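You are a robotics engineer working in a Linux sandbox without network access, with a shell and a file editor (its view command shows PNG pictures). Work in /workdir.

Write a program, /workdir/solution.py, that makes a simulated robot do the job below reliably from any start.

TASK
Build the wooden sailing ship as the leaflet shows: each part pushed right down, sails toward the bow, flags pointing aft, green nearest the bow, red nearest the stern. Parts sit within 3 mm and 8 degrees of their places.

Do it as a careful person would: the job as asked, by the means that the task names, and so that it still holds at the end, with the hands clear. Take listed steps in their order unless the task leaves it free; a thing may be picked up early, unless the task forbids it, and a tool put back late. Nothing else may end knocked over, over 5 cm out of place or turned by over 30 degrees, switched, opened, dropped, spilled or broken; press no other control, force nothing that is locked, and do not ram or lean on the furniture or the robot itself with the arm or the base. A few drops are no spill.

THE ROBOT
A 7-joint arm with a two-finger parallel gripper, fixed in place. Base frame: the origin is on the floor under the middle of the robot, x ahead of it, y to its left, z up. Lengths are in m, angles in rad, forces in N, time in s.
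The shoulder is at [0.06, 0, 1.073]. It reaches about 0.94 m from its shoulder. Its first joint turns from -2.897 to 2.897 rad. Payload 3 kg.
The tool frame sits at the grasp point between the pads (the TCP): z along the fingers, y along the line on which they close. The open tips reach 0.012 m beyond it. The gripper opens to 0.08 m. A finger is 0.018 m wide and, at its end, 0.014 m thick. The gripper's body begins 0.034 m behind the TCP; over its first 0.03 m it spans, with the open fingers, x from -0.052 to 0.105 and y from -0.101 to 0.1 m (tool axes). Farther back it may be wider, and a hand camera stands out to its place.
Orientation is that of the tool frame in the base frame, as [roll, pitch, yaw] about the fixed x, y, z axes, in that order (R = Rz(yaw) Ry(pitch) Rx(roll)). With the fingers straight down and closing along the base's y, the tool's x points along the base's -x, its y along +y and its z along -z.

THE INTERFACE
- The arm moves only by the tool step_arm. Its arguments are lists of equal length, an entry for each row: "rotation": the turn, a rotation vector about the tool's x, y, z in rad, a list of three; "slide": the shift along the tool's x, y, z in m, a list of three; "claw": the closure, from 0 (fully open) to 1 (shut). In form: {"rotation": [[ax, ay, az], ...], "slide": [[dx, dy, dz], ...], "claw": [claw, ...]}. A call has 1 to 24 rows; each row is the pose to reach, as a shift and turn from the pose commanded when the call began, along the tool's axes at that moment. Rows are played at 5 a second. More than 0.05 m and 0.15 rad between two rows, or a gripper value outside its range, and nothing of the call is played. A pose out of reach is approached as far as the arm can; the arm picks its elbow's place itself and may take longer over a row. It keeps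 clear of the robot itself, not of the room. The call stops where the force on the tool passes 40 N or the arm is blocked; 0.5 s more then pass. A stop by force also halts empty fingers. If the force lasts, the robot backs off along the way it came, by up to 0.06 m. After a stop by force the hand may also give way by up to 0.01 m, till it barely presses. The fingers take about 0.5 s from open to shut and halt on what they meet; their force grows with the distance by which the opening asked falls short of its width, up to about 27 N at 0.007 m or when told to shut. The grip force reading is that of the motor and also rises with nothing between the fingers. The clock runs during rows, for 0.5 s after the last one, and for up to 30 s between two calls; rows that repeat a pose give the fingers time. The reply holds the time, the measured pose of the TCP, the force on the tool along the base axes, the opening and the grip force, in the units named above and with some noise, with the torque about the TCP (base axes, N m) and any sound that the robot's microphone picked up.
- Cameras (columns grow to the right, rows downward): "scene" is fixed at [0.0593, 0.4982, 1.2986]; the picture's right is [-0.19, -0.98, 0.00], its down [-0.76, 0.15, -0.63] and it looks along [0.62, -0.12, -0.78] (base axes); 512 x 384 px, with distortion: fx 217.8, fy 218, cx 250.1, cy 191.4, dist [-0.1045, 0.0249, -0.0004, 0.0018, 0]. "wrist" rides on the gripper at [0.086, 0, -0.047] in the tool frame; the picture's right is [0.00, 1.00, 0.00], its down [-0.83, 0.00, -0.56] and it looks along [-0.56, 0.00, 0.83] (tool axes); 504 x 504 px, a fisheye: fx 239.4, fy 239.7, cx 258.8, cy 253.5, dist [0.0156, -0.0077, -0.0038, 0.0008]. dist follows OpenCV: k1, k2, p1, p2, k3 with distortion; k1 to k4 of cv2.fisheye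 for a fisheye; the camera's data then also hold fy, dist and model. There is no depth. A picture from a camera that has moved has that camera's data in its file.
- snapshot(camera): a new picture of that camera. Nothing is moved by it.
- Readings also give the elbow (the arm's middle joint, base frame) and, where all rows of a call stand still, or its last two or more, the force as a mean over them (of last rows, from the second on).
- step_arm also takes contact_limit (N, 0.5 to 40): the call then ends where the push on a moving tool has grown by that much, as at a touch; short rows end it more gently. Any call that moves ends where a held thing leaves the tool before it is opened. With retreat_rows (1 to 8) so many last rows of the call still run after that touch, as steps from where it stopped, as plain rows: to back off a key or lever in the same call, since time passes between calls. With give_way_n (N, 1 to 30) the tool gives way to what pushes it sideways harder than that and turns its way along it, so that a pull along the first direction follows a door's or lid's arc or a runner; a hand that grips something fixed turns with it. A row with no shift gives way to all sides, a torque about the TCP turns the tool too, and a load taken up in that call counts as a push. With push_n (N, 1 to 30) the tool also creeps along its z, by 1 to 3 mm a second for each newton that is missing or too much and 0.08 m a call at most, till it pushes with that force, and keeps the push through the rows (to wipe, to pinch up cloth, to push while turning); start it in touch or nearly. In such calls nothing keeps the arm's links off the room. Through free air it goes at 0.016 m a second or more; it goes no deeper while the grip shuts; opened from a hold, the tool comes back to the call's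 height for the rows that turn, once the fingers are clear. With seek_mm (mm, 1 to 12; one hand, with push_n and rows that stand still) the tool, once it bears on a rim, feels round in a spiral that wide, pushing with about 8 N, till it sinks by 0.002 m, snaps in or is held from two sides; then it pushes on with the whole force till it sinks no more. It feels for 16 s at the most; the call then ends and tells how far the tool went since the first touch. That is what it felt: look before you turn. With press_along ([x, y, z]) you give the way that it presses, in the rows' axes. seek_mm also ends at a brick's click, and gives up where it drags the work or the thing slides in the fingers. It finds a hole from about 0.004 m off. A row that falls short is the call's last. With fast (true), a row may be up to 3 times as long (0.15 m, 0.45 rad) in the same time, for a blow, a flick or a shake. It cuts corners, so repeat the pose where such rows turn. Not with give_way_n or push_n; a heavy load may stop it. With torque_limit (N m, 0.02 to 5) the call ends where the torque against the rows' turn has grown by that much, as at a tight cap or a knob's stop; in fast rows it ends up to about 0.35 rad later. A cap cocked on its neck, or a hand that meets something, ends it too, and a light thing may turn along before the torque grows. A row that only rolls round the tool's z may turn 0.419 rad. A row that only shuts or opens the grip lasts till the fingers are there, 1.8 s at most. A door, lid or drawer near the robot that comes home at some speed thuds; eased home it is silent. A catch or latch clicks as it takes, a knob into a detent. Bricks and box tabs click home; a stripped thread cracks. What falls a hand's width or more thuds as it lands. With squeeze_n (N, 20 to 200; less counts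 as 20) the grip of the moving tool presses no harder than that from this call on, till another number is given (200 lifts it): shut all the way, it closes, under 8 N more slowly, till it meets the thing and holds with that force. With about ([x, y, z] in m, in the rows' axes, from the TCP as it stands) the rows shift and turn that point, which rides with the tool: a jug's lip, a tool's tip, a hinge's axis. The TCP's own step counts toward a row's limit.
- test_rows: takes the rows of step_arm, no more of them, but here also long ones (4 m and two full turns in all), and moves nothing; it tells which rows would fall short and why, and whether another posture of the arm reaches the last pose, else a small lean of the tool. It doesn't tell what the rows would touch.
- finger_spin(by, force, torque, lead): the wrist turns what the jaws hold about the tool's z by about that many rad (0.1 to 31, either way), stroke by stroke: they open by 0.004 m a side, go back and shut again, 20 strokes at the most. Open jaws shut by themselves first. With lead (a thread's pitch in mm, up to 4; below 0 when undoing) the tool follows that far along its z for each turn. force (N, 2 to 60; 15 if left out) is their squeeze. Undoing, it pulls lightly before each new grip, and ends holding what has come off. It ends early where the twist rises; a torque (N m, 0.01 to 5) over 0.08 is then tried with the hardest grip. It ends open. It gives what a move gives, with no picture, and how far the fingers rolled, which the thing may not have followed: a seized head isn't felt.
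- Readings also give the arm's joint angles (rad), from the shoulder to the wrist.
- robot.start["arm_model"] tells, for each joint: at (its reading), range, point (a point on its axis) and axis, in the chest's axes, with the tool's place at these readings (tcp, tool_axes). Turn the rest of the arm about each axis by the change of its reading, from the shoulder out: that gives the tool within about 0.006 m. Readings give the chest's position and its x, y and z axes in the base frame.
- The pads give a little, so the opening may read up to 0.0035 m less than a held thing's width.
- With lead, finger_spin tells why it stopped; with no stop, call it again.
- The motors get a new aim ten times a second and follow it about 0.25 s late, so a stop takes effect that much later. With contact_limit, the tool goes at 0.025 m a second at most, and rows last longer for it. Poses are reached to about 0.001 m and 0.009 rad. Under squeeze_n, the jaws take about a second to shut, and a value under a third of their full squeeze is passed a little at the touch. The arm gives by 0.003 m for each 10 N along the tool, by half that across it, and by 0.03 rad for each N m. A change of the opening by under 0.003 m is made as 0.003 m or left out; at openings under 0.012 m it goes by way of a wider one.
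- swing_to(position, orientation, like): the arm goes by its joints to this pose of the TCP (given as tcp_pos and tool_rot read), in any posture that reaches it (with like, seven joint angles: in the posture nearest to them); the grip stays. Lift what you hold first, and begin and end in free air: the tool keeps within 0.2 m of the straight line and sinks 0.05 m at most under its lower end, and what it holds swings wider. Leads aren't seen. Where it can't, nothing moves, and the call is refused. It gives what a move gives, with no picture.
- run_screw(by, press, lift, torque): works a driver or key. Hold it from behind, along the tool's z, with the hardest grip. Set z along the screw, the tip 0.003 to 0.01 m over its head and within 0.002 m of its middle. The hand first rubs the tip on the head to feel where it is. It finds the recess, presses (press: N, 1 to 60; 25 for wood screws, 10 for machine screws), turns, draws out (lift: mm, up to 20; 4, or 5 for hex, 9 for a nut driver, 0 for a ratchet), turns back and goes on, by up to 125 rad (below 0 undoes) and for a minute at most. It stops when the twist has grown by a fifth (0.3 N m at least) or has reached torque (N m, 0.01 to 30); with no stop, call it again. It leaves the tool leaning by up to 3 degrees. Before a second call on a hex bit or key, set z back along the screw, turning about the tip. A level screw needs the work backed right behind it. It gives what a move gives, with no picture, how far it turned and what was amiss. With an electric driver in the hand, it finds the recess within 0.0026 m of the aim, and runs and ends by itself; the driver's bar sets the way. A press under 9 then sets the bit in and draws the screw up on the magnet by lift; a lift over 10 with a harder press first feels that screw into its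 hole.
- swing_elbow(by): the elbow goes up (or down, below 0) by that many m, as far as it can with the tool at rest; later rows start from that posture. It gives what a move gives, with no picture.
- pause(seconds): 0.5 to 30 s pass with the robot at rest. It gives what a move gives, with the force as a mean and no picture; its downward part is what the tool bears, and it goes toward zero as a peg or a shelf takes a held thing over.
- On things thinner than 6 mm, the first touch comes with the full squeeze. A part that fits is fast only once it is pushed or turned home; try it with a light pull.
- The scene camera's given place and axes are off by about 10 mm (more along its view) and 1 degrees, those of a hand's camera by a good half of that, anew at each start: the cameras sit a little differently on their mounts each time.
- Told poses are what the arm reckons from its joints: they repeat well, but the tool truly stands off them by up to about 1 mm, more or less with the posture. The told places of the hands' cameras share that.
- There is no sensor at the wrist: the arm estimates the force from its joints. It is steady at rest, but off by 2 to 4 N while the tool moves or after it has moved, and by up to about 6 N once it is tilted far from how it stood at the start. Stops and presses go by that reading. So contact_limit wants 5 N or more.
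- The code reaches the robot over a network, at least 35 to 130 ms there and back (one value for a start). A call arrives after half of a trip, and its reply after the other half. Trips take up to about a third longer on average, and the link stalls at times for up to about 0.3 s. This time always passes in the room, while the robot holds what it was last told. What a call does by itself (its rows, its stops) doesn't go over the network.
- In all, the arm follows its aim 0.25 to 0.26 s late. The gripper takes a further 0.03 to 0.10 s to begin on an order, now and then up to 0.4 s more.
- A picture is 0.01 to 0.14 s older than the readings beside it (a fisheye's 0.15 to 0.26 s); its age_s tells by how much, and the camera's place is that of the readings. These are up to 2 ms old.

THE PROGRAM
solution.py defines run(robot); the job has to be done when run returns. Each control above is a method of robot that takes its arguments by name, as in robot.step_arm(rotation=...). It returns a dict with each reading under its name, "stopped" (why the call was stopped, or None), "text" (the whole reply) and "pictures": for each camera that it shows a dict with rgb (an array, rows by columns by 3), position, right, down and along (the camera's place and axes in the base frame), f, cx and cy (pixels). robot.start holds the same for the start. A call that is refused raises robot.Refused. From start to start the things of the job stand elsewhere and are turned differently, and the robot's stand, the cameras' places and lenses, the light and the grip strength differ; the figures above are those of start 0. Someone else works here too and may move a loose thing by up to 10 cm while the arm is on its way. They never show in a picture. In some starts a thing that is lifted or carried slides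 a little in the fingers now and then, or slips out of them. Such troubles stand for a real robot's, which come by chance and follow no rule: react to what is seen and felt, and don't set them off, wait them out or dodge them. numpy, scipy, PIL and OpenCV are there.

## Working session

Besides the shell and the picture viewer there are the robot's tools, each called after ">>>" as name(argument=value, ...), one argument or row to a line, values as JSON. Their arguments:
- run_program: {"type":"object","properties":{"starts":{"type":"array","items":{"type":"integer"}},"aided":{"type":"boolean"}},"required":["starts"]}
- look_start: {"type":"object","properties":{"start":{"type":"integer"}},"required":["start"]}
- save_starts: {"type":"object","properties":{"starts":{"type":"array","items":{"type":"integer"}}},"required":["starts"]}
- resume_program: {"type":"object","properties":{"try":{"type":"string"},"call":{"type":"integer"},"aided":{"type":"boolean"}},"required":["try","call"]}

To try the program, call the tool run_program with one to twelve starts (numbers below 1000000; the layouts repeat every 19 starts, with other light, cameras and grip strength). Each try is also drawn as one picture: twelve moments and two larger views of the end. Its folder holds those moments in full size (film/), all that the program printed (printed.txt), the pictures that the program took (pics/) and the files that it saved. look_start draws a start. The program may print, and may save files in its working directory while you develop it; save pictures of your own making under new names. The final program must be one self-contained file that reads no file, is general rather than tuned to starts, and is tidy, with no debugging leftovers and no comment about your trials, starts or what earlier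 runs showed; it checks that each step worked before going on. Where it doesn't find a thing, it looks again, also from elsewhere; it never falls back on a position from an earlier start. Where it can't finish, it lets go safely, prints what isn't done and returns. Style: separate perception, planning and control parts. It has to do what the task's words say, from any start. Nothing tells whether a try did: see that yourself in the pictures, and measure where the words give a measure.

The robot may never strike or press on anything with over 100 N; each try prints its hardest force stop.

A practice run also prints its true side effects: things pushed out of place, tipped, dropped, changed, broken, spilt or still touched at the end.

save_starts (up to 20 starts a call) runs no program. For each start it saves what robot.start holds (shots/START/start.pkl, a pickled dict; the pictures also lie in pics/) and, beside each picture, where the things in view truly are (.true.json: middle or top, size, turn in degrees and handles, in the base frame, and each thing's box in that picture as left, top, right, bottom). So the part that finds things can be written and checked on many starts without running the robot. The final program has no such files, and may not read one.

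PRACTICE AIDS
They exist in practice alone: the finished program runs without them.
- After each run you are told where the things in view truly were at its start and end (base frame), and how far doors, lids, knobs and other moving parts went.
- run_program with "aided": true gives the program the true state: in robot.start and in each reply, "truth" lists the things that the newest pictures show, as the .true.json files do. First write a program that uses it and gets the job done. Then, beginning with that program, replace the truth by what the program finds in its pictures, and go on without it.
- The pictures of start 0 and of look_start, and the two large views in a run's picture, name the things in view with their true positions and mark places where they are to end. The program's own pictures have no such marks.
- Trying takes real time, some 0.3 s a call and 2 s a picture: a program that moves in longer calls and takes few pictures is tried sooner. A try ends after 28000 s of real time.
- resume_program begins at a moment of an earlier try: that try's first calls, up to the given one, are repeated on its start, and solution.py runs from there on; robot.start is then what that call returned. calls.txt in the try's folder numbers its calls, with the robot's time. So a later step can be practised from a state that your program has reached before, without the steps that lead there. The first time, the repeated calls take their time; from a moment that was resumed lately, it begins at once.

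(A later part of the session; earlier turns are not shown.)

>>> run_program(
  starts=[77,78,88,91,74,66,73],
  aided=true,
)

```text
start 77: the program ran to its end; ended at 599 s after 359 calls; force stops 0; side effects: none; picture: runs/020_start77/film.png
truly, at the start (base frame, m): ship hull middle [0.352, 0.564, 0.791], turned -38.0 degrees; ship cabin middle [0.155, 0.529, 0.759], turned -160.0 degrees; lifeboat middle [0.446, 0.303, 0.748], turned -44.0 degrees; model cannon middle [0.242, 0.325, 0.751], turned 34.0 degrees; model cannon middle [0.199, 0.419, 0.751], turned -173.0 degrees; short mast middle [0.099, 0.82, 0.803], turned -44.0 degrees; large sail middle [-0.008, 0.708, 0.772], turned -91.0 degrees; topmast middle [0.649, 0.345, 0.783], turned -65.0 degrees; small sail middle [0.298, 0.239, 0.748], turned -165.0 degrees; red flag middle [0.378, 0.358, 0.758], turned 28.0 degrees; long mast middle [0.063, 0.854, 0.813], turned -44.0 degrees; large sail middle [-0.011, 0.645, 0.784], turned -43.0 degrees; topmast middle [0.344, 0.412, 0.783], turned -94.0 degrees; small sail middle [0.453, 0.207, 0.779], turned -42.0 degrees; yellow flag middle [0.288, 0.356, 0.758], turned 148.0 degrees; short mast middle [0.135, 0.785, 0.803], turned -44.0 degrees
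truly, at the end (base frame, m): ship hull middle [0.352, 0.564, 0.791], turned -38.0 degrees; ship cabin middle [0.155, 0.529, 0.759], turned -160.0 degrees; lifeboat middle [0.446, 0.303, 0.748], turned -44.0 degrees; model cannon middle [0.242, 0.325, 0.751], turned 34.0 degrees; model cannon middle [0.199, 0.419, 0.751], turned -173.0 degrees; short mast middle [0.099, 0.82, 0.803], turned -44.0 degrees; large sail middle [0.57, 0.264, 0.766], turned -27.0 degrees; topmast middle [0.649, 0.345, 0.783], turned -65.0 degrees; small sail middle [0.298, 0.239, 0.748], turned -165.0 degrees; red flag middle [0.378, 0.358, 0.758], turned 28.0 degrees; long mast middle [0.063, 0.854, 0.813], turned -44.0 degrees; large sail middle [-0.011, 0.645, 0.784], turned -43.0 degrees; topmast middle [0.344, 0.412, 0.783], turned -94.0 degrees; small sail middle [0.453, 0.207, 0.779], turned -42.0 degrees; yellow flag middle [0.288, 0.356, 0.758], turned 148.0 degrees; short mast middle [0.135, 0.785, 0.803], turned -44.0 degrees
Not fitted: cabin, lifeboat, helm, cannon to starboard, cannon to port, short mast at the bow, long mast in the middle, short mast at the stern, large sail at the bow, large sail in the middle, large sail at the stern, topmast at the bow, topmast in the middle, topmast at the stern, small sail at the bow, small sail in the middle, small sail at the stern, green flag, yellow flag, red flag

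start 78: the program ran to its end; ended at 654 s after 395 calls; force stops 0; side effects: none; picture: runs/020_start78/film.png
truly, at the start (base frame, m): ship hull middle [0.427, 0.492, 0.791], turned -45.0 degrees; ship cabin middle [0.19, 0.432, 0.759], turned 163.0 degrees; ship helm middle [0.514, 0.605, 0.759], turned 90.0 degrees; lifeboat middle [0.37, 0.381, 0.748], turned 141.0 degrees; model cannon middle [0.337, 0.305, 0.751], turned -113.0 degrees; model cannon middle [0.451, 0.261, 0.751], turned -170.0 degrees; short mast middle [0.226, 0.766, 0.803], turned -68.0 degrees; large sail middle [0.069, 0.694, 0.784], turned -55.0 degrees; topmast middle [0.659, 0.459, 0.783], turned 115.0 degrees; small sail middle [0.358, 0.196, 0.761], turned 110.0 degrees; red flag middle [0.409, 0.304, 0.758], turned -11.0 degrees; long mast middle [0.207, 0.813, 0.813], turned -68.0 degrees; large sail middle [0.1, 0.649, 0.784], turned -55.0 degrees; topmast middle [0.702, 0.29, 0.783], turned 83.0 degrees; small sail middle [0.517, 0.147, 0.779], turned -34.0 degrees; yellow flag middle [0.208, 0.566, 0.758], turned -90.0 degrees
truly, at the end (base frame, m): ship hull middle [0.427, 0.492, 0.791], turned -45.0 degrees; ship cabin middle [0.19, 0.432, 0.759], turned 163.0 degrees; ship helm middle [0.514, 0.605, 0.759], turned 90.0 degrees; lifeboat middle [0.37, 0.381, 0.748], turned 141.0 degrees; model cannon middle [0.337, 0.305, 0.751], turned -113.0 degrees; model cannon middle [0.451, 0.261, 0.751], turned -170.0 degrees; short mast middle [0.226, 0.766, 0.803], turned -68.0 degrees; large sail middle [0.069, 0.694, 0.784], turned -55.0 degrees; topmast middle [0.659, 0.459, 0.783], turned 115.0 degrees; small sail middle [0.305, 0.463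, 0.761], turned -150.0 degrees; red flag middle [0.409, 0.304, 0.758], turned -11.0 degrees; long mast middle [0.207, 0.813, 0.813], turned -68.0 degrees; large sail middle [0.1, 0.649, 0.784], turned -55.0 degrees; topmast middle [0.702, 0.29, 0.783], turned 83.0 degrees; small sail middle [0.517, 0.147, 0.779], turned -34.0 degrees; yellow flag middle [0.208, 0.566, 0.758], turned -90.0 degrees
Not fitted: cabin, lifeboat, helm, cannon to starboard, cannon to port, short mast at the bow, long mast in the middle, short mast at the stern, large sail at the bow, large sail in the middle, large sail at the stern, topmast at the bow, topmast in the middle, topmast at the stern, small sail at the bow, small sail in the middle, small sail at the stern, green flag, yellow flag, red flag

start 88: the program ran to its end; ended at 584 s after 356 calls; force stops 0; side effects: none; picture: runs/020_start88/film.png
truly, at the start (base frame, m): ship hull middle [0.52, 0.542, 0.791], turned -51.0 degrees; ship cabin middle [0.312, 0.493, 0.759], turned 47.0 degrees; ship helm middle [0.22, 0.476, 0.759], turned 28.0 degrees; lifeboat middle [0.241, 0.652, 0.748], turned 175.0 degrees; model cannon middle [0.501, 0.157, 0.751], turned -49.0 degrees; model cannon middle [0.493, 0.424, 0.751], turned -180.0 degrees; short mast middle [0.312, 0.791, 0.803], turned -33.0 degrees; large sail middle [0.109, 0.762, 0.766], turned 151.0 degrees; topmast middle [0.712, 0.357, 0.783], turned 4.0 degrees; small sail middle [0.488, 0.247, 0.748], turned 107.0 degrees; red flag middle [0.411, 0.471, 0.758], turned -135.0 degrees; long mast middle [0.27, 0.819, 0.813], turned -33.0 degrees; large sail middle [0.156, 0.63, 0.784], turned -35.0 degrees; topmast middle [0.561,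 0.094, 0.783], turned -135.0 degrees; small sail middle [0.614, 0.171, 0.779], turned -45.0 degrees; yellow flag middle [0.286, 0.427, 0.758], turned -164.0 degrees
truly, at the end (base frame, m): ship hull middle [0.52, 0.542, 0.791], turned -51.0 degrees; ship cabin middle [0.312, 0.493, 0.759], turned 47.0 degrees; ship helm middle [0.22, 0.476, 0.759], turned 28.0 degrees; lifeboat middle [0.241, 0.652, 0.748], turned 175.0 degrees; model cannon middle [0.501, 0.157, 0.751], turned -49.0 degrees; model cannon middle [0.493, 0.424, 0.751], turned -180.0 degrees; short mast middle [0.312, 0.791, 0.803], turned -33.0 degrees; large sail middle [0.363, 0.393, 0.765], turned -60.0 degrees; topmast middle [0.712, 0.357, 0.783], turned 4.0 degrees; small sail middle [0.488, 0.247, 0.748], turned 107.0 degrees; red flag middle [0.411, 0.471, 0.758], turned -135.0 degrees; long mast middle [0.27, 0.819, 0.813], turned -33.0 degrees; large sail middle [0.725, 0.265, 0.747], turned 146.0 degrees; topmast middle [0.561, 0.094, 0.783], turned -135.0 degrees; small sail middle [0.614, 0.171, 0.779], turned -45.0 degrees; yellow flag middle [0.286, 0.427, 0.758], turned -164.0 degrees
Not fitted: cabin, lifeboat, helm, cannon to starboard, cannon to port, short mast at the bow, long mast in the middle, short mast at the stern, large sail at the bow, large sail in the middle, large sail at the stern, topmast at the bow, topmast in the middle, topmast at the stern, small sail at the bow, small sail in the middle, small sail at the stern, green flag, yellow flag, red flag

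start 91: the program ran to its end; ended at 591 s after 353 calls; force stops 0; side effects: none; picture: runs/020_start91/film.png
truly, at the start (base frame, m): ship hull middle [0.453, 0.409, 0.791], turned -45.0 degrees; ship cabin middle [0.164, 0.444, 0.759], turned 102.0 degrees; ship helm middle [0.424, 0.257, 0.759], turned 114.0 degrees; lifeboat middle [0.245, 0.318, 0.748], turned -148.0 degrees; model cannon middle [0.476, 0.241, 0.751], turned 54.0 degrees; model cannon middle [0.676, 0.226, 0.751], turned -169.0 degrees; short mast middle [0.268, 0.671, 0.803], turned -72.0 degrees; large sail middle [0.132, 0.689, 0.766], turned -167.0 degrees; topmast middle [0.378, 0.303, 0.783], turned -143.0 degrees; small sail middle [0.365, 0.159, 0.761], turned 103.0 degrees; red flag middle [0.398, 0.353, 0.758], turned -50.0 degrees; long mast middle [0.253, 0.718, 0.813], turned -72.0 degrees; large sail middle [0.042, 0.531, 0.784], turned -27.0 degrees; topmast middle [0.616, 0.406, 0.783], turned -153.0 degrees; small sail middle [0.554, 0.086, 0.779], turned -33.0 degrees; yellow flag middle [0.237, 0.486, 0.758], turned -130.0 degrees
truly, at the end (base frame, m): ship hull middle [0.453, 0.409, 0.791], turned -45.0 degrees; ship cabin middle [0.164, 0.444, 0.759], turned 102.0 degrees; ship helm middle [0.424, 0.257, 0.759], turned 114.0 degrees; lifeboat middle [0.245, 0.318, 0.748], turned -148.0 degrees; model cannon middle [0.476, 0.241, 0.751], turned 54.0 degrees; model cannon middle [0.676, 0.226, 0.751], turned -169.0 degrees; short mast middle [0.268, 0.671, 0.803], turned -72.0 degrees; large sail middle [0.694, 0.325, 0.765], turned -60.0 degrees; topmast middle [0.378, 0.303, 0.783], turned -143.0 degrees; small sail middle [0.752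, 0.253, 0.761], turned -30.0 degrees; red flag middle [0.398, 0.353, 0.758], turned -50.0 degrees; long mast middle [0.253, 0.718, 0.813], turned -72.0 degrees; large sail middle [0.042, 0.531, 0.784], turned -27.0 degrees; topmast middle [0.616, 0.406, 0.783], turned -153.0 degrees; small sail middle [0.554, 0.086, 0.779], turned -33.0 degrees; yellow flag middle [0.237, 0.486, 0.758], turned -130.0 degrees
Not fitted: cabin, lifeboat, helm, cannon to starboard, cannon to port, short mast at the bow, long mast in the middle, short mast at the stern, large sail at the bow, large sail in the middle, large sail at the stern, topmast at the bow, topmast in the middle, topmast at the stern, small sail at the bow, small sail in the middle, small sail at the stern, green flag, yellow flag, red flag

start 74: the program ran to its end; ended at 699 s after 389 calls; force stops 0; side effects: none; picture: runs/020_start74/film.png
truly, at the start (base frame, m): ship hull middle [0.504, 0.514, 0.791], turned -44.0 degrees; ship cabin middle [0.232, 0.437, 0.759], turned 2.0 degrees; ship helm middle [0.485, 0.296, 0.759], turned -143.0 degrees; lifeboat middle [0.148, 0.534, 0.748], turned 33.0 degrees; model cannon middle [0.426, 0.389, 0.751], turned 21.0 degrees; model cannon middle [0.763, 0.378, 0.751], turned 154.0 degrees; short mast middle [0.291, 0.786, 0.803], turned -52.0 degrees; large sail middle [0.165, 0.71, 0.747], turned 127.0 degrees; topmast middle [0.671, 0.247, 0.783], turned 148.0 degrees; small sail middle [0.545, 0.312, 0.748], turned 47.0 degrees; red flag middle [0.389, 0.276, 0.758], turned 114.0 degrees; long mast middle [0.26, 0.825, 0.813], turned -52.0 degrees; large sail middle [0.188, 0.608, 0.784], turned -30.0 degrees; topmast middle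 [0.853, 0.367, 0.783], turned -136.0 degrees; small sail middle [0.517, 0.16, 0.761], turned 42.0 degrees; yellow flag middle [0.325, 0.412, 0.758], turned 156.0 degrees
truly, at the end (base frame, m): ship hull middle [0.504, 0.514, 0.791], turned -44.0 degrees; ship cabin middle [0.232, 0.437, 0.759], turned 2.0 degrees; ship helm middle [0.485, 0.296, 0.759], turned -143.0 degrees; lifeboat middle [0.148, 0.534, 0.748], turned 33.0 degrees; model cannon middle [0.426, 0.389, 0.751], turned 21.0 degrees; model cannon middle [0.763, 0.378, 0.751], turned 154.0 degrees; short mast middle [0.291, 0.786, 0.803], turned -52.0 degrees; large sail middle [0.165, 0.71, 0.747], turned 127.0 degrees; topmast middle [0.671, 0.247, 0.783], turned 148.0 degrees; small sail middle [0.545, 0.312, 0.748], turned 47.0 degrees; red flag middle [0.389, 0.276, 0.758], turned 114.0 degrees; long mast middle [0.26, 0.825, 0.813], turned -52.0 degrees; large sail middle [0.188, 0.608, 0.784], turned -30.0 degrees; topmast middle [0.853, 0.367, 0.783], turned -136.0 degrees; small sail middle [0.366, 0.36, 0.761], turned -90.0 degrees; yellow flag middle [0.325, 0.412, 0.758], turned 156.0 degrees
Not fitted: cabin, lifeboat, helm, cannon to starboard, cannon to port, short mast at the bow, long mast in the middle, short mast at the stern, large sail at the bow, large sail in the middle, large sail at the stern, topmast at the bow, topmast in the middle, topmast at the stern, small sail at the bow, small sail in the middle, small sail at the stern, green flag, yellow flag, red flag

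start 66: the program ran to its end; ended at 157 s after 91 calls; force stops 0; side effects: none; picture: runs/020_start66/film.png
truly, at the start (base frame, m): ship hull middle [0.467, 0.549, 0.791], turned 146.0 degrees; ship cabin middle [0.176, 0.455, 0.759], turned -58.0 degrees; ship helm middle [0.285, 0.566, 0.759], turned 21.0 degrees; lifeboat middle [0.266, 0.335, 0.748], turned 73.0 degrees; model cannon middle [0.52, 0.306, 0.751], turned 93.0 degrees; model cannon middle [0.354, 0.223, 0.751], turned 113.0 degrees; short mast middle [0.197, 0.8, 0.803], turned -75.0 degrees; large sail middle [-0.008, 0.661, 0.761], turned 173.0 degrees; topmast middle [0.325, 0.494, 0.783], turned 12.0 degrees; small sail middle [0.42, 0.231, 0.748], turned -111.0 degrees; red flag middle [0.324, 0.292, 0.758], turned -81.0 degrees; long mast middle [0.185, 0.848, 0.813], turned -75.0 degrees; large sail middle [0.088, 0.678, 0.784], turned -34.0 degrees; topmast middle [0.468, 0.129, 0.783], turned -122.0 degrees; small sail middle [0.61, 0.254, 0.748], turned -129.0 degrees; yellow flag middle [0.244, 0.496, 0.758], turned -64.0 degrees
truly, at the end (base frame, m): ship hull middle [0.467, 0.549, 0.791], turned 146.0 degrees; ship cabin middle [0.176, 0.455, 0.759], turned -58.0 degrees; ship helm middle [0.285, 0.566, 0.759], turned 21.0 degrees; lifeboat middle [0.266, 0.335, 0.748], turned 73.0 degrees; model cannon middle [0.52, 0.306, 0.751], turned 93.0 degrees; model cannon middle [0.354, 0.223, 0.751], turned 113.0 degrees; short mast middle [0.197, 0.8, 0.803], turned -75.0 degrees; large sail middle [-0.019, 0.657, 0.747], turned 172.0 degrees; topmast middle [0.325, 0.494, 0.783], turned 12.0 degrees; small sail middle [0.42, 0.231, 0.748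], turned -111.0 degrees; red flag middle [0.324, 0.292, 0.758], turned -81.0 degrees; long mast middle [0.185, 0.848, 0.813], turned -75.0 degrees; large sail middle [0.097, 0.684, 0.784], turned -35.0 degrees; topmast middle [0.468, 0.129, 0.783], turned -122.0 degrees; small sail middle [0.61, 0.254, 0.748], turned -129.0 degrees; yellow flag middle [0.244, 0.496, 0.758], turned -64.0 degrees
Not fitted: cabin, lifeboat, helm, cannon to starboard, cannon to port, short mast at the bow, long mast in the middle, short mast at the stern, large sail at the bow, large sail in the middle, large sail at the stern, topmast at the bow, topmast in the middle, topmast at the stern, small sail at the bow, small sail in the middle, small sail at the stern, green flag, yellow flag, red flag

start 73: the program ran to its end; ended at 285 s after 176 calls; force stops 0; side effects: none; picture: runs/020_start73/film.png
truly, at the start (base frame, m): ship hull middle [0.628, 0.434, 0.791], turned -37.0 degrees; ship cabin middle [0.476, 0.689, 0.759], turned 78.0 degrees; ship helm middle [0.462, 0.243, 0.759], turned -53.0 degrees; lifeboat middle [0.431, 0.35, 0.748], turned 111.0 degrees; model cannon middle [0.349, 0.396, 0.751], turned -3.0 degrees; model cannon middle [0.317, 0.366, 0.751], turned -125.0 degrees; short mast middle [0.316, 0.698, 0.803], turned -35.0 degrees; large sail middle [0.137, 0.666, 0.784], turned -34.0 degrees; topmast middle [0.495, 0.305, 0.783], turned 49.0 degrees; small sail middle [0.629, 0.24, 0.761], turned -63.0 degrees; red flag middle [0.608, 0.305, 0.758], turned -57.0 degrees; long mast middle [0.275, 0.727, 0.813], turned -35.0 degrees; large sail middle [0.182, 0.635, 0.784], turned -34.0 degrees; topmast middle [0.832,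 0.209, 0.783], turned 177.0 degrees; small sail middle [0.675, 0.154, 0.779], turned -63.0 degrees; yellow flag middle [0.426, 0.469, 0.758], turned 12.0 degrees
truly, at the end (base frame, m): ship hull middle [0.628, 0.434, 0.791], turned -37.0 degrees; ship cabin middle [0.476, 0.689, 0.759], turned 78.0 degrees; ship helm middle [0.462, 0.243, 0.759], turned -53.0 degrees; lifeboat middle [0.431, 0.35, 0.748], turned 111.0 degrees; model cannon middle [0.349, 0.396, 0.751], turned -3.0 degrees; model cannon middle [0.317, 0.366, 0.751], turned -125.0 degrees; short mast middle [0.316, 0.698, 0.803], turned -35.0 degrees; large sail middle [0.137, 0.666, 0.784], turned -34.0 degrees; topmast middle [0.495, 0.305, 0.783], turned 49.0 degrees; small sail middle [0.636, 0.214, 0.757], turned -82.0 degrees; red flag middle [0.528, 0.325, 0.758], turned -51.0 degrees; long mast middle [0.275, 0.727, 0.813], turned -35.0 degrees; large sail middle [0.182, 0.635, 0.784], turned -34.0 degrees; topmast middle [0.832, 0.209, 0.783], turned 177.0 degrees; small sail middle [0.687, 0.132, 0.779], turned -65.0 degrees; yellow flag middle [0.426, 0.469, 0.758], turned 12.0 degrees
Not fitted: cabin, lifeboat, helm, cannon to starboard, cannon to port, short mast at the bow, long mast in the middle, short mast at the stern, large sail at the bow, large sail in the middle, large sail at the stern, topmast at the bow, topmast in the middle, topmast at the stern, small sail at the bow, small sail in the middle, small sail at the stern, green flag, yellow flag, red flag
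```

```bash
cd /workdir; for s in 77 78 88 91 74 66 73; do echo "== $s"; python dev/lg.py 20 $s 60 400 | grep -E "MOVE|tipped|laid|DONE|NOMOVE|TROUB|STOP|BLOCK|TOUCH|miss|found|held|Error|SLID" | cut -c1-130 | head -19; done
```

```text
== 77
66/32 found 23 lacking []
66/32 MOVE ls a-165 r9@-9,711 -> ls middle 15.8 w18 tilt 13
82/38 held 0.55 askew [1.2 4.3 -0.8|2.0 1.2 -1.6] T(-2 11 5) y-3 t169/165
96/41 laid ls a-158 r0@526,281 0.13 [6.8 0.9 -6.7|-2.7 21.4 -0.6] T(-13 -8 -6) y-3 t180/159
108/47 found ['ls a-179 r-1@512,274'] lacking []
108/47 MOVE ls a-179 r-1@512,274 -> ls middle 16.3 w19 tilt 15
123/53 held 0.73 askew [-1.6 0.4 -0.8|-1.1 -2.3 0.4] T(-8 -4 1) y2 t172/179
136/56 laid ls a176 r2@514,275 0.46 [-12.1 1.9 10.1|-0.5 -3.0 -1.4] T(-2 1 11) y1 t180/176
148/62 found ['ls a179 r-1@511,276'] lacking []
148/62 MOVE ls a179 r-1@511,276 -> ls middle 17.4 w17 tilt 15
163/68 held 0.75 askew [-1.5 2.1 -1.4|0.2 1.2 -1.8] T(-9 -4 2) y-1 t174/179
176/71 laid ls a-151 r0@525,283 0.19 [8.2 -1.1 4.6|-1.7 28.1 -0.1] T(-12 -7 6) y0 t180/152
188/77 found ['ls a-179 r-1@512,276'] lacking []
188/77 MOVE ls a-179 r-1@512,276 -> ls middle 18.3 w18 tilt 15
203/83 held 0.82 askew [-0.4 2.7 -0.4|0.8 1.3 -2.3] T(-8 -5 3) y-2 t175/180
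216/86 laid ls a178 r0@515,277 0.43 [-10.3 -1.0 14.6|-2.1 -1.4 0.9] T(-2 -1 16) y-1 t180/179
228/92 found ['ls a179 r-1@512,276'] lacking []
228/92 MOVE ls a179 r-1@512,276 -> ls middle 19.4 w19 tilt 15
244/98 held 0.85 askew [-2.2 1.3 -1.4|-1.5 2.3 -1.5] T(-9 -5 3) y-3 t176/178
== 78
65/32 found 23 lacking []
65/32 MOVE ss a179 r0@662,156 -> ss middle 15.2 w20 tilt 15
80/38 held 0.76 square [0 0.9 -0.5|0.8 -0.2 2.6] T?
93/41 laid ss a179 r0@297,456 0.70 [-0.7 -0.2 0|-0.1 -0.1 -0.7] T?
93/41 MOVE ss a-179 r0@358,195 -> ss middle 15.5 w18 tilt 0
108/47 held 0.76 square [-0.4 0.4 -0.3|-0.2 0.3 -0.2] T(-1 1 1) y-0 t180/180
110/48 SLID 0.41 0.84 [-0.3 0 1.0|0 2.1 0] T(1 1 1) y-0 t173/173
126/53 laid ss a-179 r0@530,264 0.70 [-1.1 0.4 0.2|0 0.1 0.1] T(2 0 1) y0 t180/180
126/53 MOVE ss a179 r0@297,456 -> ss middle 15.7 w18 tilt 27
141/59 held 0.89 square [0.2 0.6 -0.6|0 0 0.1] T?
163/65 laid ss a152 r0@257,501 0.31 [-4.0 1.2 1.9|0.1 0.1 0.1] T?
176/71 found ['ss a-179 r0@262,508'] lacking []
176/71 MOVE ss a-179 r0@530,264 -> ss middle 18.7 w18 tilt 9
191/77 held 0.85 square [0.7 0.2 -0.6|-0.1 0.5 0.1] T(1 1 1) y-0 t179/179
204/80 laid ss a-179 r0@531,265 0.65 [0.5 -0.1 0.2|0 0 0.4] T(1 1 1) y1 t180/180
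204/80 MOVE ss a-179 r0@262,508 -> ss middle 18.9 w42 tilt 30
211/83 TROUBLE the part is gone
223/89 found ['ss a-179 r0@316,462'] lacking []
223/89 MOVE ss a-179 r0@531,265 -> ss middle 19.9 w18 tilt 15
== 88
61/30 found 23 lacking []
61/30 MOVE ls@154,631 -> None 22.3 w18 tilt 9
77/36 held 0.88 square [0.3 1.3 0.2|0.3 0.2 -0.3] T(1 -1 -2) y-0 t0/1
90/39 laid ls a-93 r15@728,265 0.14 [2.3 -4.2 -9.7|9.8 -42.4 -13.5] T(-3 -0 -4) y93 t51/93
102/45 found ['ls a-50 r0@727,265'] lacking []
102/45 MOVE ls a179 r-1@110,763 -> ls middle 16.3 w28 tilt 15
118/51 held 0.77 square [-1.5 2.8 0.6|4.6 0.8 12.2] T(-1 2 2) y0 t178/178
132/54 laid ls a173 r0@358,393 0.53 [4.0 3.0 10.3|0.2 21.6 -1.1] T(-0 6 10) y-1 t180/174
132/54 MOVE ls a173 r0@358,393 -> ls middle 17.1 w21 tilt 13
148/62 found ['ls a-179 r1@356,401'] lacking []
148/62 MOVE ls a-179 r1@356,401 -> ls middle 14.0 w18 tilt 10
163/68 held 0.94 square [0.5 1.3 0.6|0.1 0.2 -0.1] T(2 -1 2) y1 t180/178
176/71 laid ls a148 r0@360,395 0.14 [-3.3 1.4 8.0|-0.9 -4.0 -1.5] T(3 6 8) y-1 t180/148
188/77 found ['ls a-179 r-1@362,403'] lacking []
188/77 MOVE ls a-179 r-1@362,403 -> ls middle 14.8 w18 tilt 9
203/83 held 0.93 square [0.1 1.6 0.2|-0.6 -0.4 0.2] T(1 -2 2) y1 t179/178
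216/86 laid ls a149 r0@359,394 0.17 [-0.2 0.8 2.4|-0.6 -2.8 -0.1] T(8 -4 4) y-0 t180/149
228/92 found ['ls a-179 r1@368,391'] lacking []
228/92 MOVE ls a-179 r1@368,391 -> ls middle 14.7 w18 tilt 18
== 91
65/32 found 23 lacking []
65/32 MOVE ls a-179 r-1@133,690 -> ls middle 13.3 w18 tilt 9
81/38 held 0.85 square [0 0.4 -0.4|0.2 1.5 -0.2] T(-1 -1 1) y0 t179/178
94/41 laid ls a170 r-2@746,267 0.48 [-8.3 -1.0 -1.0|3.7 18.8 1.8] T(0 -1 -5) y2 t180/170
106/47 found ['ls a-179 r1@746,265'] lacking []
106/47 MOVE ss a-179 r0@366,157 -> ss middle 10.5 w18 tilt 27
121/53 held 0.83 square [0.7 0.2 -0.6|0.1 0.2 0] T(-1 0 1) y-0 t180/180
133/56 laid ss a64 r0@416,181 0.33 [1.6 0.2 -1.1|-0.3 -26.0 -0.6] T(24 -0 14) y-179 t180/64
146/62 found ['ss a-179 r0@442,182'] lacking []
146/62 MOVE ls a-179 r1@746,265 -> ls middle 13.0 w18 tilt 18
161/68 held 0.92 square [0.6 0.2 0.4|0.1 0.5 -0.1] T(-0 1 1) y0 t180/179
174/71 laid ls a167 r-1@759,268 0.47 [12.9 -4.5 14.1|0.7 15.0 -1.4] T(-13 1 18) y-1 t180/167
186/77 found ['ls a179 r1@745,271'] lacking []
186/77 MOVE ss a-179 r0@442,182 -> ss middle 14.4 w18 tilt 27
202/83 held 0.83 square [-0.1 0 -0.5|0.1 0.1 0] T(-1 -1 1) y-1 t180/180
215/86 laid ss a-179 r0@105,670 0.78 [-6.0 0.4 5.4|0 28.0 -0.1] T(-0 1 0) y-0 t180/180
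215/86 MOVE ls a179 r1@745,271 -> ls middle 14.0 w18 tilt 27
221/88 TROUBLE the arm would touch something
221/88 MOVE ls a179 r0@744,271 -> ls middle 14.8 w18 tilt 8
== 74
65/32 found 23 lacking []
65/32 MOVE ss a-179 r0@515,159 -> ss middle 11.2 w18 tilt 27
80/38 held 0.78 square [-0.2 0.2 -0.3|0.1 0.4 -0.1] T(1 0 1) y-0 t180/179
93/41 laid ss a-179 r0@357,353 0.73 [-6.6 0.5 6.2|0.1 27.9 0.4] T(2 1 1) y0 t180/180
93/41 MOVE ss a-179 r0@357,353 -> ss middle 13.8 w26 tilt 30
98/43 MOVE ss a179 r0@358,353 -> ss middle 15.0 w18 tilt 0
114/49 held 0.88 square [0 0.3 -0.4|-0.1 0.4 0] T(1 1 1) y0 t180/180
127/52 laid ss a179 r0@368,355 0.63 [0.2 -1.4 -0.2|0 -0.2 0.1] T(-1 -1 1) y0 t180/180
127/52 MOVE ss a179 r0@368,355 -> ss middle 13.0 w18 tilt 27
143/58 held 0.78 square [-0.9 -0.1 -0.1|-0.1 0.1 0.1] T(-0 0 1) y0 t179/179
157/61 laid ss a133 r-3@370,351 0.32 [-2.3 3.2 -2.9|2.1 -18.6 -3.7] T(-12 2 -1) y-6 t180/134
169/67 found ['ss a-179 r0@356,353'] lacking []
169/67 MOVE ss a-179 r0@356,353 -> ss middle 17.0 w18 tilt 0
184/73 held 0.90 square [-0.4 -0.1 0.4|-0.1 0.2 0.1] T(2 1 2) y-0 t180/179
197/76 laid ss a179 r0@367,355 0.61 [0 -0.6 -0.3|0 -0.2 0.5] T(-0 -1 0) y1 t180/180
197/76 MOVE ss a179 r0@367,355 -> ss middle 14.9 w18 tilt 27
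213/82 held 0.80 square [-0.2 0.1 -0.8|0 -0.8 0] T(-1 -0 1) y1 t180/180
220/83 TOUCH [1.6 0.1 -7.7|0.3 -0.1 0.2] [ 0.469 0.899 -0.335 1.475 0.204 1.058 -0.422] [1.3, 2.0, 0.1]
221/83 TROUBLE something is way
== 66
66/32 found 23 lacking []
66/32 MOVE ls a-90 r0@-6,660 -> ls middle 6.8 w0 tilt 25
72/34 TOUCH [-0.5 -1.6 -1.7|-0.1 0 0.1] [ 1.702 0.827 016 1.635 -0.56 0.855 0.087] [0.6, -1.3, 1.8]
73/34 TROUBLE something is way
73/34 MOVE ls a-90 r0@-6,660 -> ls middle 7.1 w0 tilt 25
90/42 found ['ls a-50 r0@-17,657'] lacking []
== 73
64/31 found 23 lacking []
64/31 MOVE topmast@563,266 -> None 11.3 w8 tilt 0
79/37 held 0.93 square [-0.2 0.1 -0.2|0 0.2 0] T?
92/40 laid topmast@529,191 0.72 [0.1 -0.1 0.2|-0.2 0 -0.1] T?
92/40 MOVE ss a-90 r0@629,241 -> ss middle 5.4 w0 tilt 0
96/42 MOVE red flag@608,306 -> None 9.9 w30 tilt 0
111/48 held 0.72 askew [0.2 0.3 -1.5|-0.1 -0.3 1.9] T(0 1 -1) y-1 t0/1
113/48 STOP stopped in row 5: the held thing left the tool; the commanded pose is now the measured one [481.0 323.8 862.8|159.1 -8
113/48 TROUBLE the part slipped out of the fingers
125/54 found ['red flag@528,326'] lacking []
125/54 MOVE ss a-90 r0@629,241 -> ss middle 4.8 w0 tilt 0
132/56 tipped [0.4 -0.1 0.5|0 0 0.1] [0.6, 0.3, 0.7]
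138/58 laid ss a-90 r0@633,224 0.64 [9.0 -0.8 -1.3|-1.5 -47.8 -0.8] T(1 -1 2) y-27 t90/90
138/58 MOVE ss a-90 r0@633,224 -> ss middle 6.2 w0 tilt 0
145/60 tipped [-0.2 0.6 -0.5|-0.1 0.1 -0.4] [0.4, -0.4, -0.3]
151/62 laid ss a-87 r0@637,213 0.45 [-0.3 1.1 -3.3|-8.4 -45.3 -3.5] T(-1 1 6) y-9 t72/88
163/68 found ['ss a-73 r0@636,216'] lacking ['ss']
175/74 found ['ss@687,134', 'ss@710,84'] lacking []
175/74 DONE ss a-73 r0@636,216 5.36876824142945
```

```bash
cd /workdir; python dev/lg.py 20 77 70 130 | grep -E "pinch|again|held"; python dev/lg.py 20 74 197 240; python dev/lg.py 20 66 66 92; grep -E "^ *(7[0-9]|21[6-9]|22[01])\b" runs/020_start74/calls.txt | tail -6 | cut -c1-250; cat dev/rl.py dev/near.py
```

```text
74/35 again 0.68 [0 0.2 -0.1|0.1 0 0]
77/36 again 0.65 [0.2 -0.1 -0.2|0.1 0.1 0]
79/37 pinch 0.12 open 3.2 3 [0.9 3.6 0.1|2.1 0.6 -1.4]
82/38 held 0.55 askew [1.2 4.3 -0.8|2.0 1.2 -1.6] T(-2 11 5) y-3 t169/165
115/50 again 0.73 [-0.3 -0.2 -0.1|1.8 -0.5 0.1]
118/51 again 0.73 [0 0 -0.3|-0.1 -0.1 0]
120/52 pinch 0.14 open 2.5 1 [0 0.4 -0.5|-1.1 -2.0 0.1]
123/53 held 0.73 askew [-1.6 0.4 -0.8|-1.1 -2.3 0.4] T(-8 -4 1) y2 t172/179
== 020_start74 ['388/134 checkpoint cpu 197 mem 259/398'] bow, small sail in the middle, small sail at the stern, green flag, yellow flag, red flag 
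197/76 laid ss a179 r0@367,355 0.61 [0 -0.6 -0.3|0 -0.2 0.5] T(-0 -1 0) y1 t180/180
197/76 MOVE ss a179 r0@367,355 -> ss middle 14.9 w18 tilt 27
202/78 seen 0.81 [0.3 -0.7 0|0.1 -0.1 -0.2] T(-1 -1 0) y0 t180/180
205/79 again 0.75 [0 0 0.1|0 0 0.1]
208/80 again 0.72 [0.1 0 0.1|0 0 0]
210/81 pinch 0.92 open 17.6 1 [-0.2 0.7 -0.3|0.3 -0.4 0.1]
213/82 held 0.80 square [-0.2 0.1 -0.8|0 -0.8 0] T(-1 -0 1) y1 t180/180
217/83 elbow [ 0.808 1. -0.815 1.454 0.607 1.239 -0.642]
220/83 TOUCH [1.6 0.1 -7.7|0.3 -0.1 0.2] [ 0.469 0.899 -0.335 1.475 0.204 1.058 -0.422] [1.3, 2.0, 0.1]
221/83 TROUBLE something is way
239/86 laid ss a-179 r0@366,362 0.76 [-6.3 -0.1 6.1|0.1 28.1 0.3] T(0 -1 1) y0 t180/180
239/86 MOVE ss a-179 r0@366,362 -> ss middle 19.2 w18 tilt 0
== 020_start66 ['90/42 checkpoint cpu 74 mem 209/408'] bow, small sail in the middle, small sail at the stern, green flag, yellow flag, red flag 
66/32 found 23 lacking []
66/32 MOVE ls a-90 r0@-6,660 -> ls middle 6.8 w0 tilt 25
70/34 seen 0.61 [-0.4 0.1 0|-0.5 0 -0.2] T(-2 1 2) y-169 t90/90
72/34 TOUCH [-0.5 -1.6 -1.7|-0.1 0 0.1] [ 1.702 0.827 016 1.635 -0.56 0.855 0.087] [0.6, -1.3, 1.8]
73/34 TROUBLE something is way
73/34 MOVE ls a-90 r0@-6,660 -> ls middle 7.1 w0 tilt 25
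78/36 seen 0.09 [-0.4 -2.1 -2.7|-9.3 -38.9 -15.7] T(-15 -9 -19) y160 t51/127
78/36 search [00623918 0.66037067 0.7589325 ]
90/42 audit ls@87,679 0.21 4 0.17
90/42 audit rack of the lss@89,678 0.20 3 0.18
90/42 found ['ls a-50 r0@-17,657'] lacking []
216 382.1 s step_arm
217 382.2 s snapshot
218 384.0 s swing_elbow
219 385.4 s step_arm
220 388.4 s step_arm
221 389.6 s step_arm
from common import *
import os
def rdir(run,start=None): return glob.glob(f'/workdir/runs/{run:03d}_start{"*" if start is None else start}')[0]
class Run:
    def __init__(s,run,start=None):
        s.dir=rdir(run,start); s.d=pickle.load(open(s.dir+'/state.pkl','rb'))
        s.files=sorted(glob.glob(f'{s.dir}/pics/*_wrist.png'),key=lambda f:int(f.split('/')[-1].split('_')[0]))
        s.files=s.files[len(s.files)-max(len(s.files)-1,0):]
        s.states=s.d['states']; View.mount_error=s.states[0]['mount_error']
    def v(s,p):
        "p as in the log (1-based: the picture just taken)"
        m=s.d['pics'][p-1]; v=View(vw.load(s.files[p-1]),m['tool'],m['opening']); v.truth=m['truth']; v.meta=m; return v
    def state(s,call): return [x for x in s.states if x['call']<=call][-1]
    def scene(s,call):
        st=s.state(call); sc=Scene(); kinds={k.name:k for k in RACKS+PARTS+[LEAFLET]}
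        sc.bench,sc.hull,sc.failures=st['bench'],Thing(HULL,st['hull']),st['failures']
        sc.add([Thing(kinds[n],p) for n,p in st['things']]); sc.clutter=st['clutter']
        sc.seated.update({seat:Thing(seat.kind,st['seated'][seat.name]) for seats in STEPS for seat in seats if seat.name in st['seated']})
        return sc
SEATS={s.name:s for seats in STEPS for s in seats}
from rl import *
def near(r,call,tool,opening,n=4,skip=None):
    sc=r.scene(call); out=[]
    names=['body','box','camera','bracket','link7','pilot']
    for t in sc.things:
        P=apply(t.pose,t.shape.rough); L=apply(inverse(tool),P)
        for nm,s in zip(names,PALM.solids):
            c=(L@s.normals.T-s.offsets).max(1); k=c.argmin(); out.append((c[k],nm,t,L[k]))
        for f in fingers_at(tool,opening):
            c=f.clearance(P); k=c.argmin(); out.append((c[k],'finger',t,L[k]))
    out.sort(key=lambda x:x[0])
    for c,nm,t,L in out[:n]: print('  %.1f'%(c*1e3),nm,t.kind.name,(t.middle*1e3).round(),'at tool',(L*1e3).round())
    print('  bench: palm %.1f finger %.1f'%(1e3*(apply(tool,PALM.outmost)[:,2].min()-BENCH_Z),1e3*(min(f.lowest for f in fingers_at(tool,opening))-BENCH_Z)))
if __name__=='__main__':
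    r=Run(15,42); m=r.d['pics'][311]; print(show(m['tool']),m['joints']); near(r,1002,m['tool'],m['opening'],6)
```

```bash
cd /workdir && wc -l src/*.py
```

```text
    91 src/a_geom.py
   132 src/b2_parts.py
   101 src/b3_kinds.py
   184 src/b_shape.py
   134 src/c_cam.py
   107 src/d_fit.py
   128 src/e2_room.py
   117 src/e3_track.py
   281 src/e_find.py
    94 src/f_kin.py
   206 src/g_grasp.py
   244 src/h_plan.py
   182 src/i_moves.py
   132 src/j_arm.py
   252 src/k_look.py
   318 src/l_job.py
  2703 total
```

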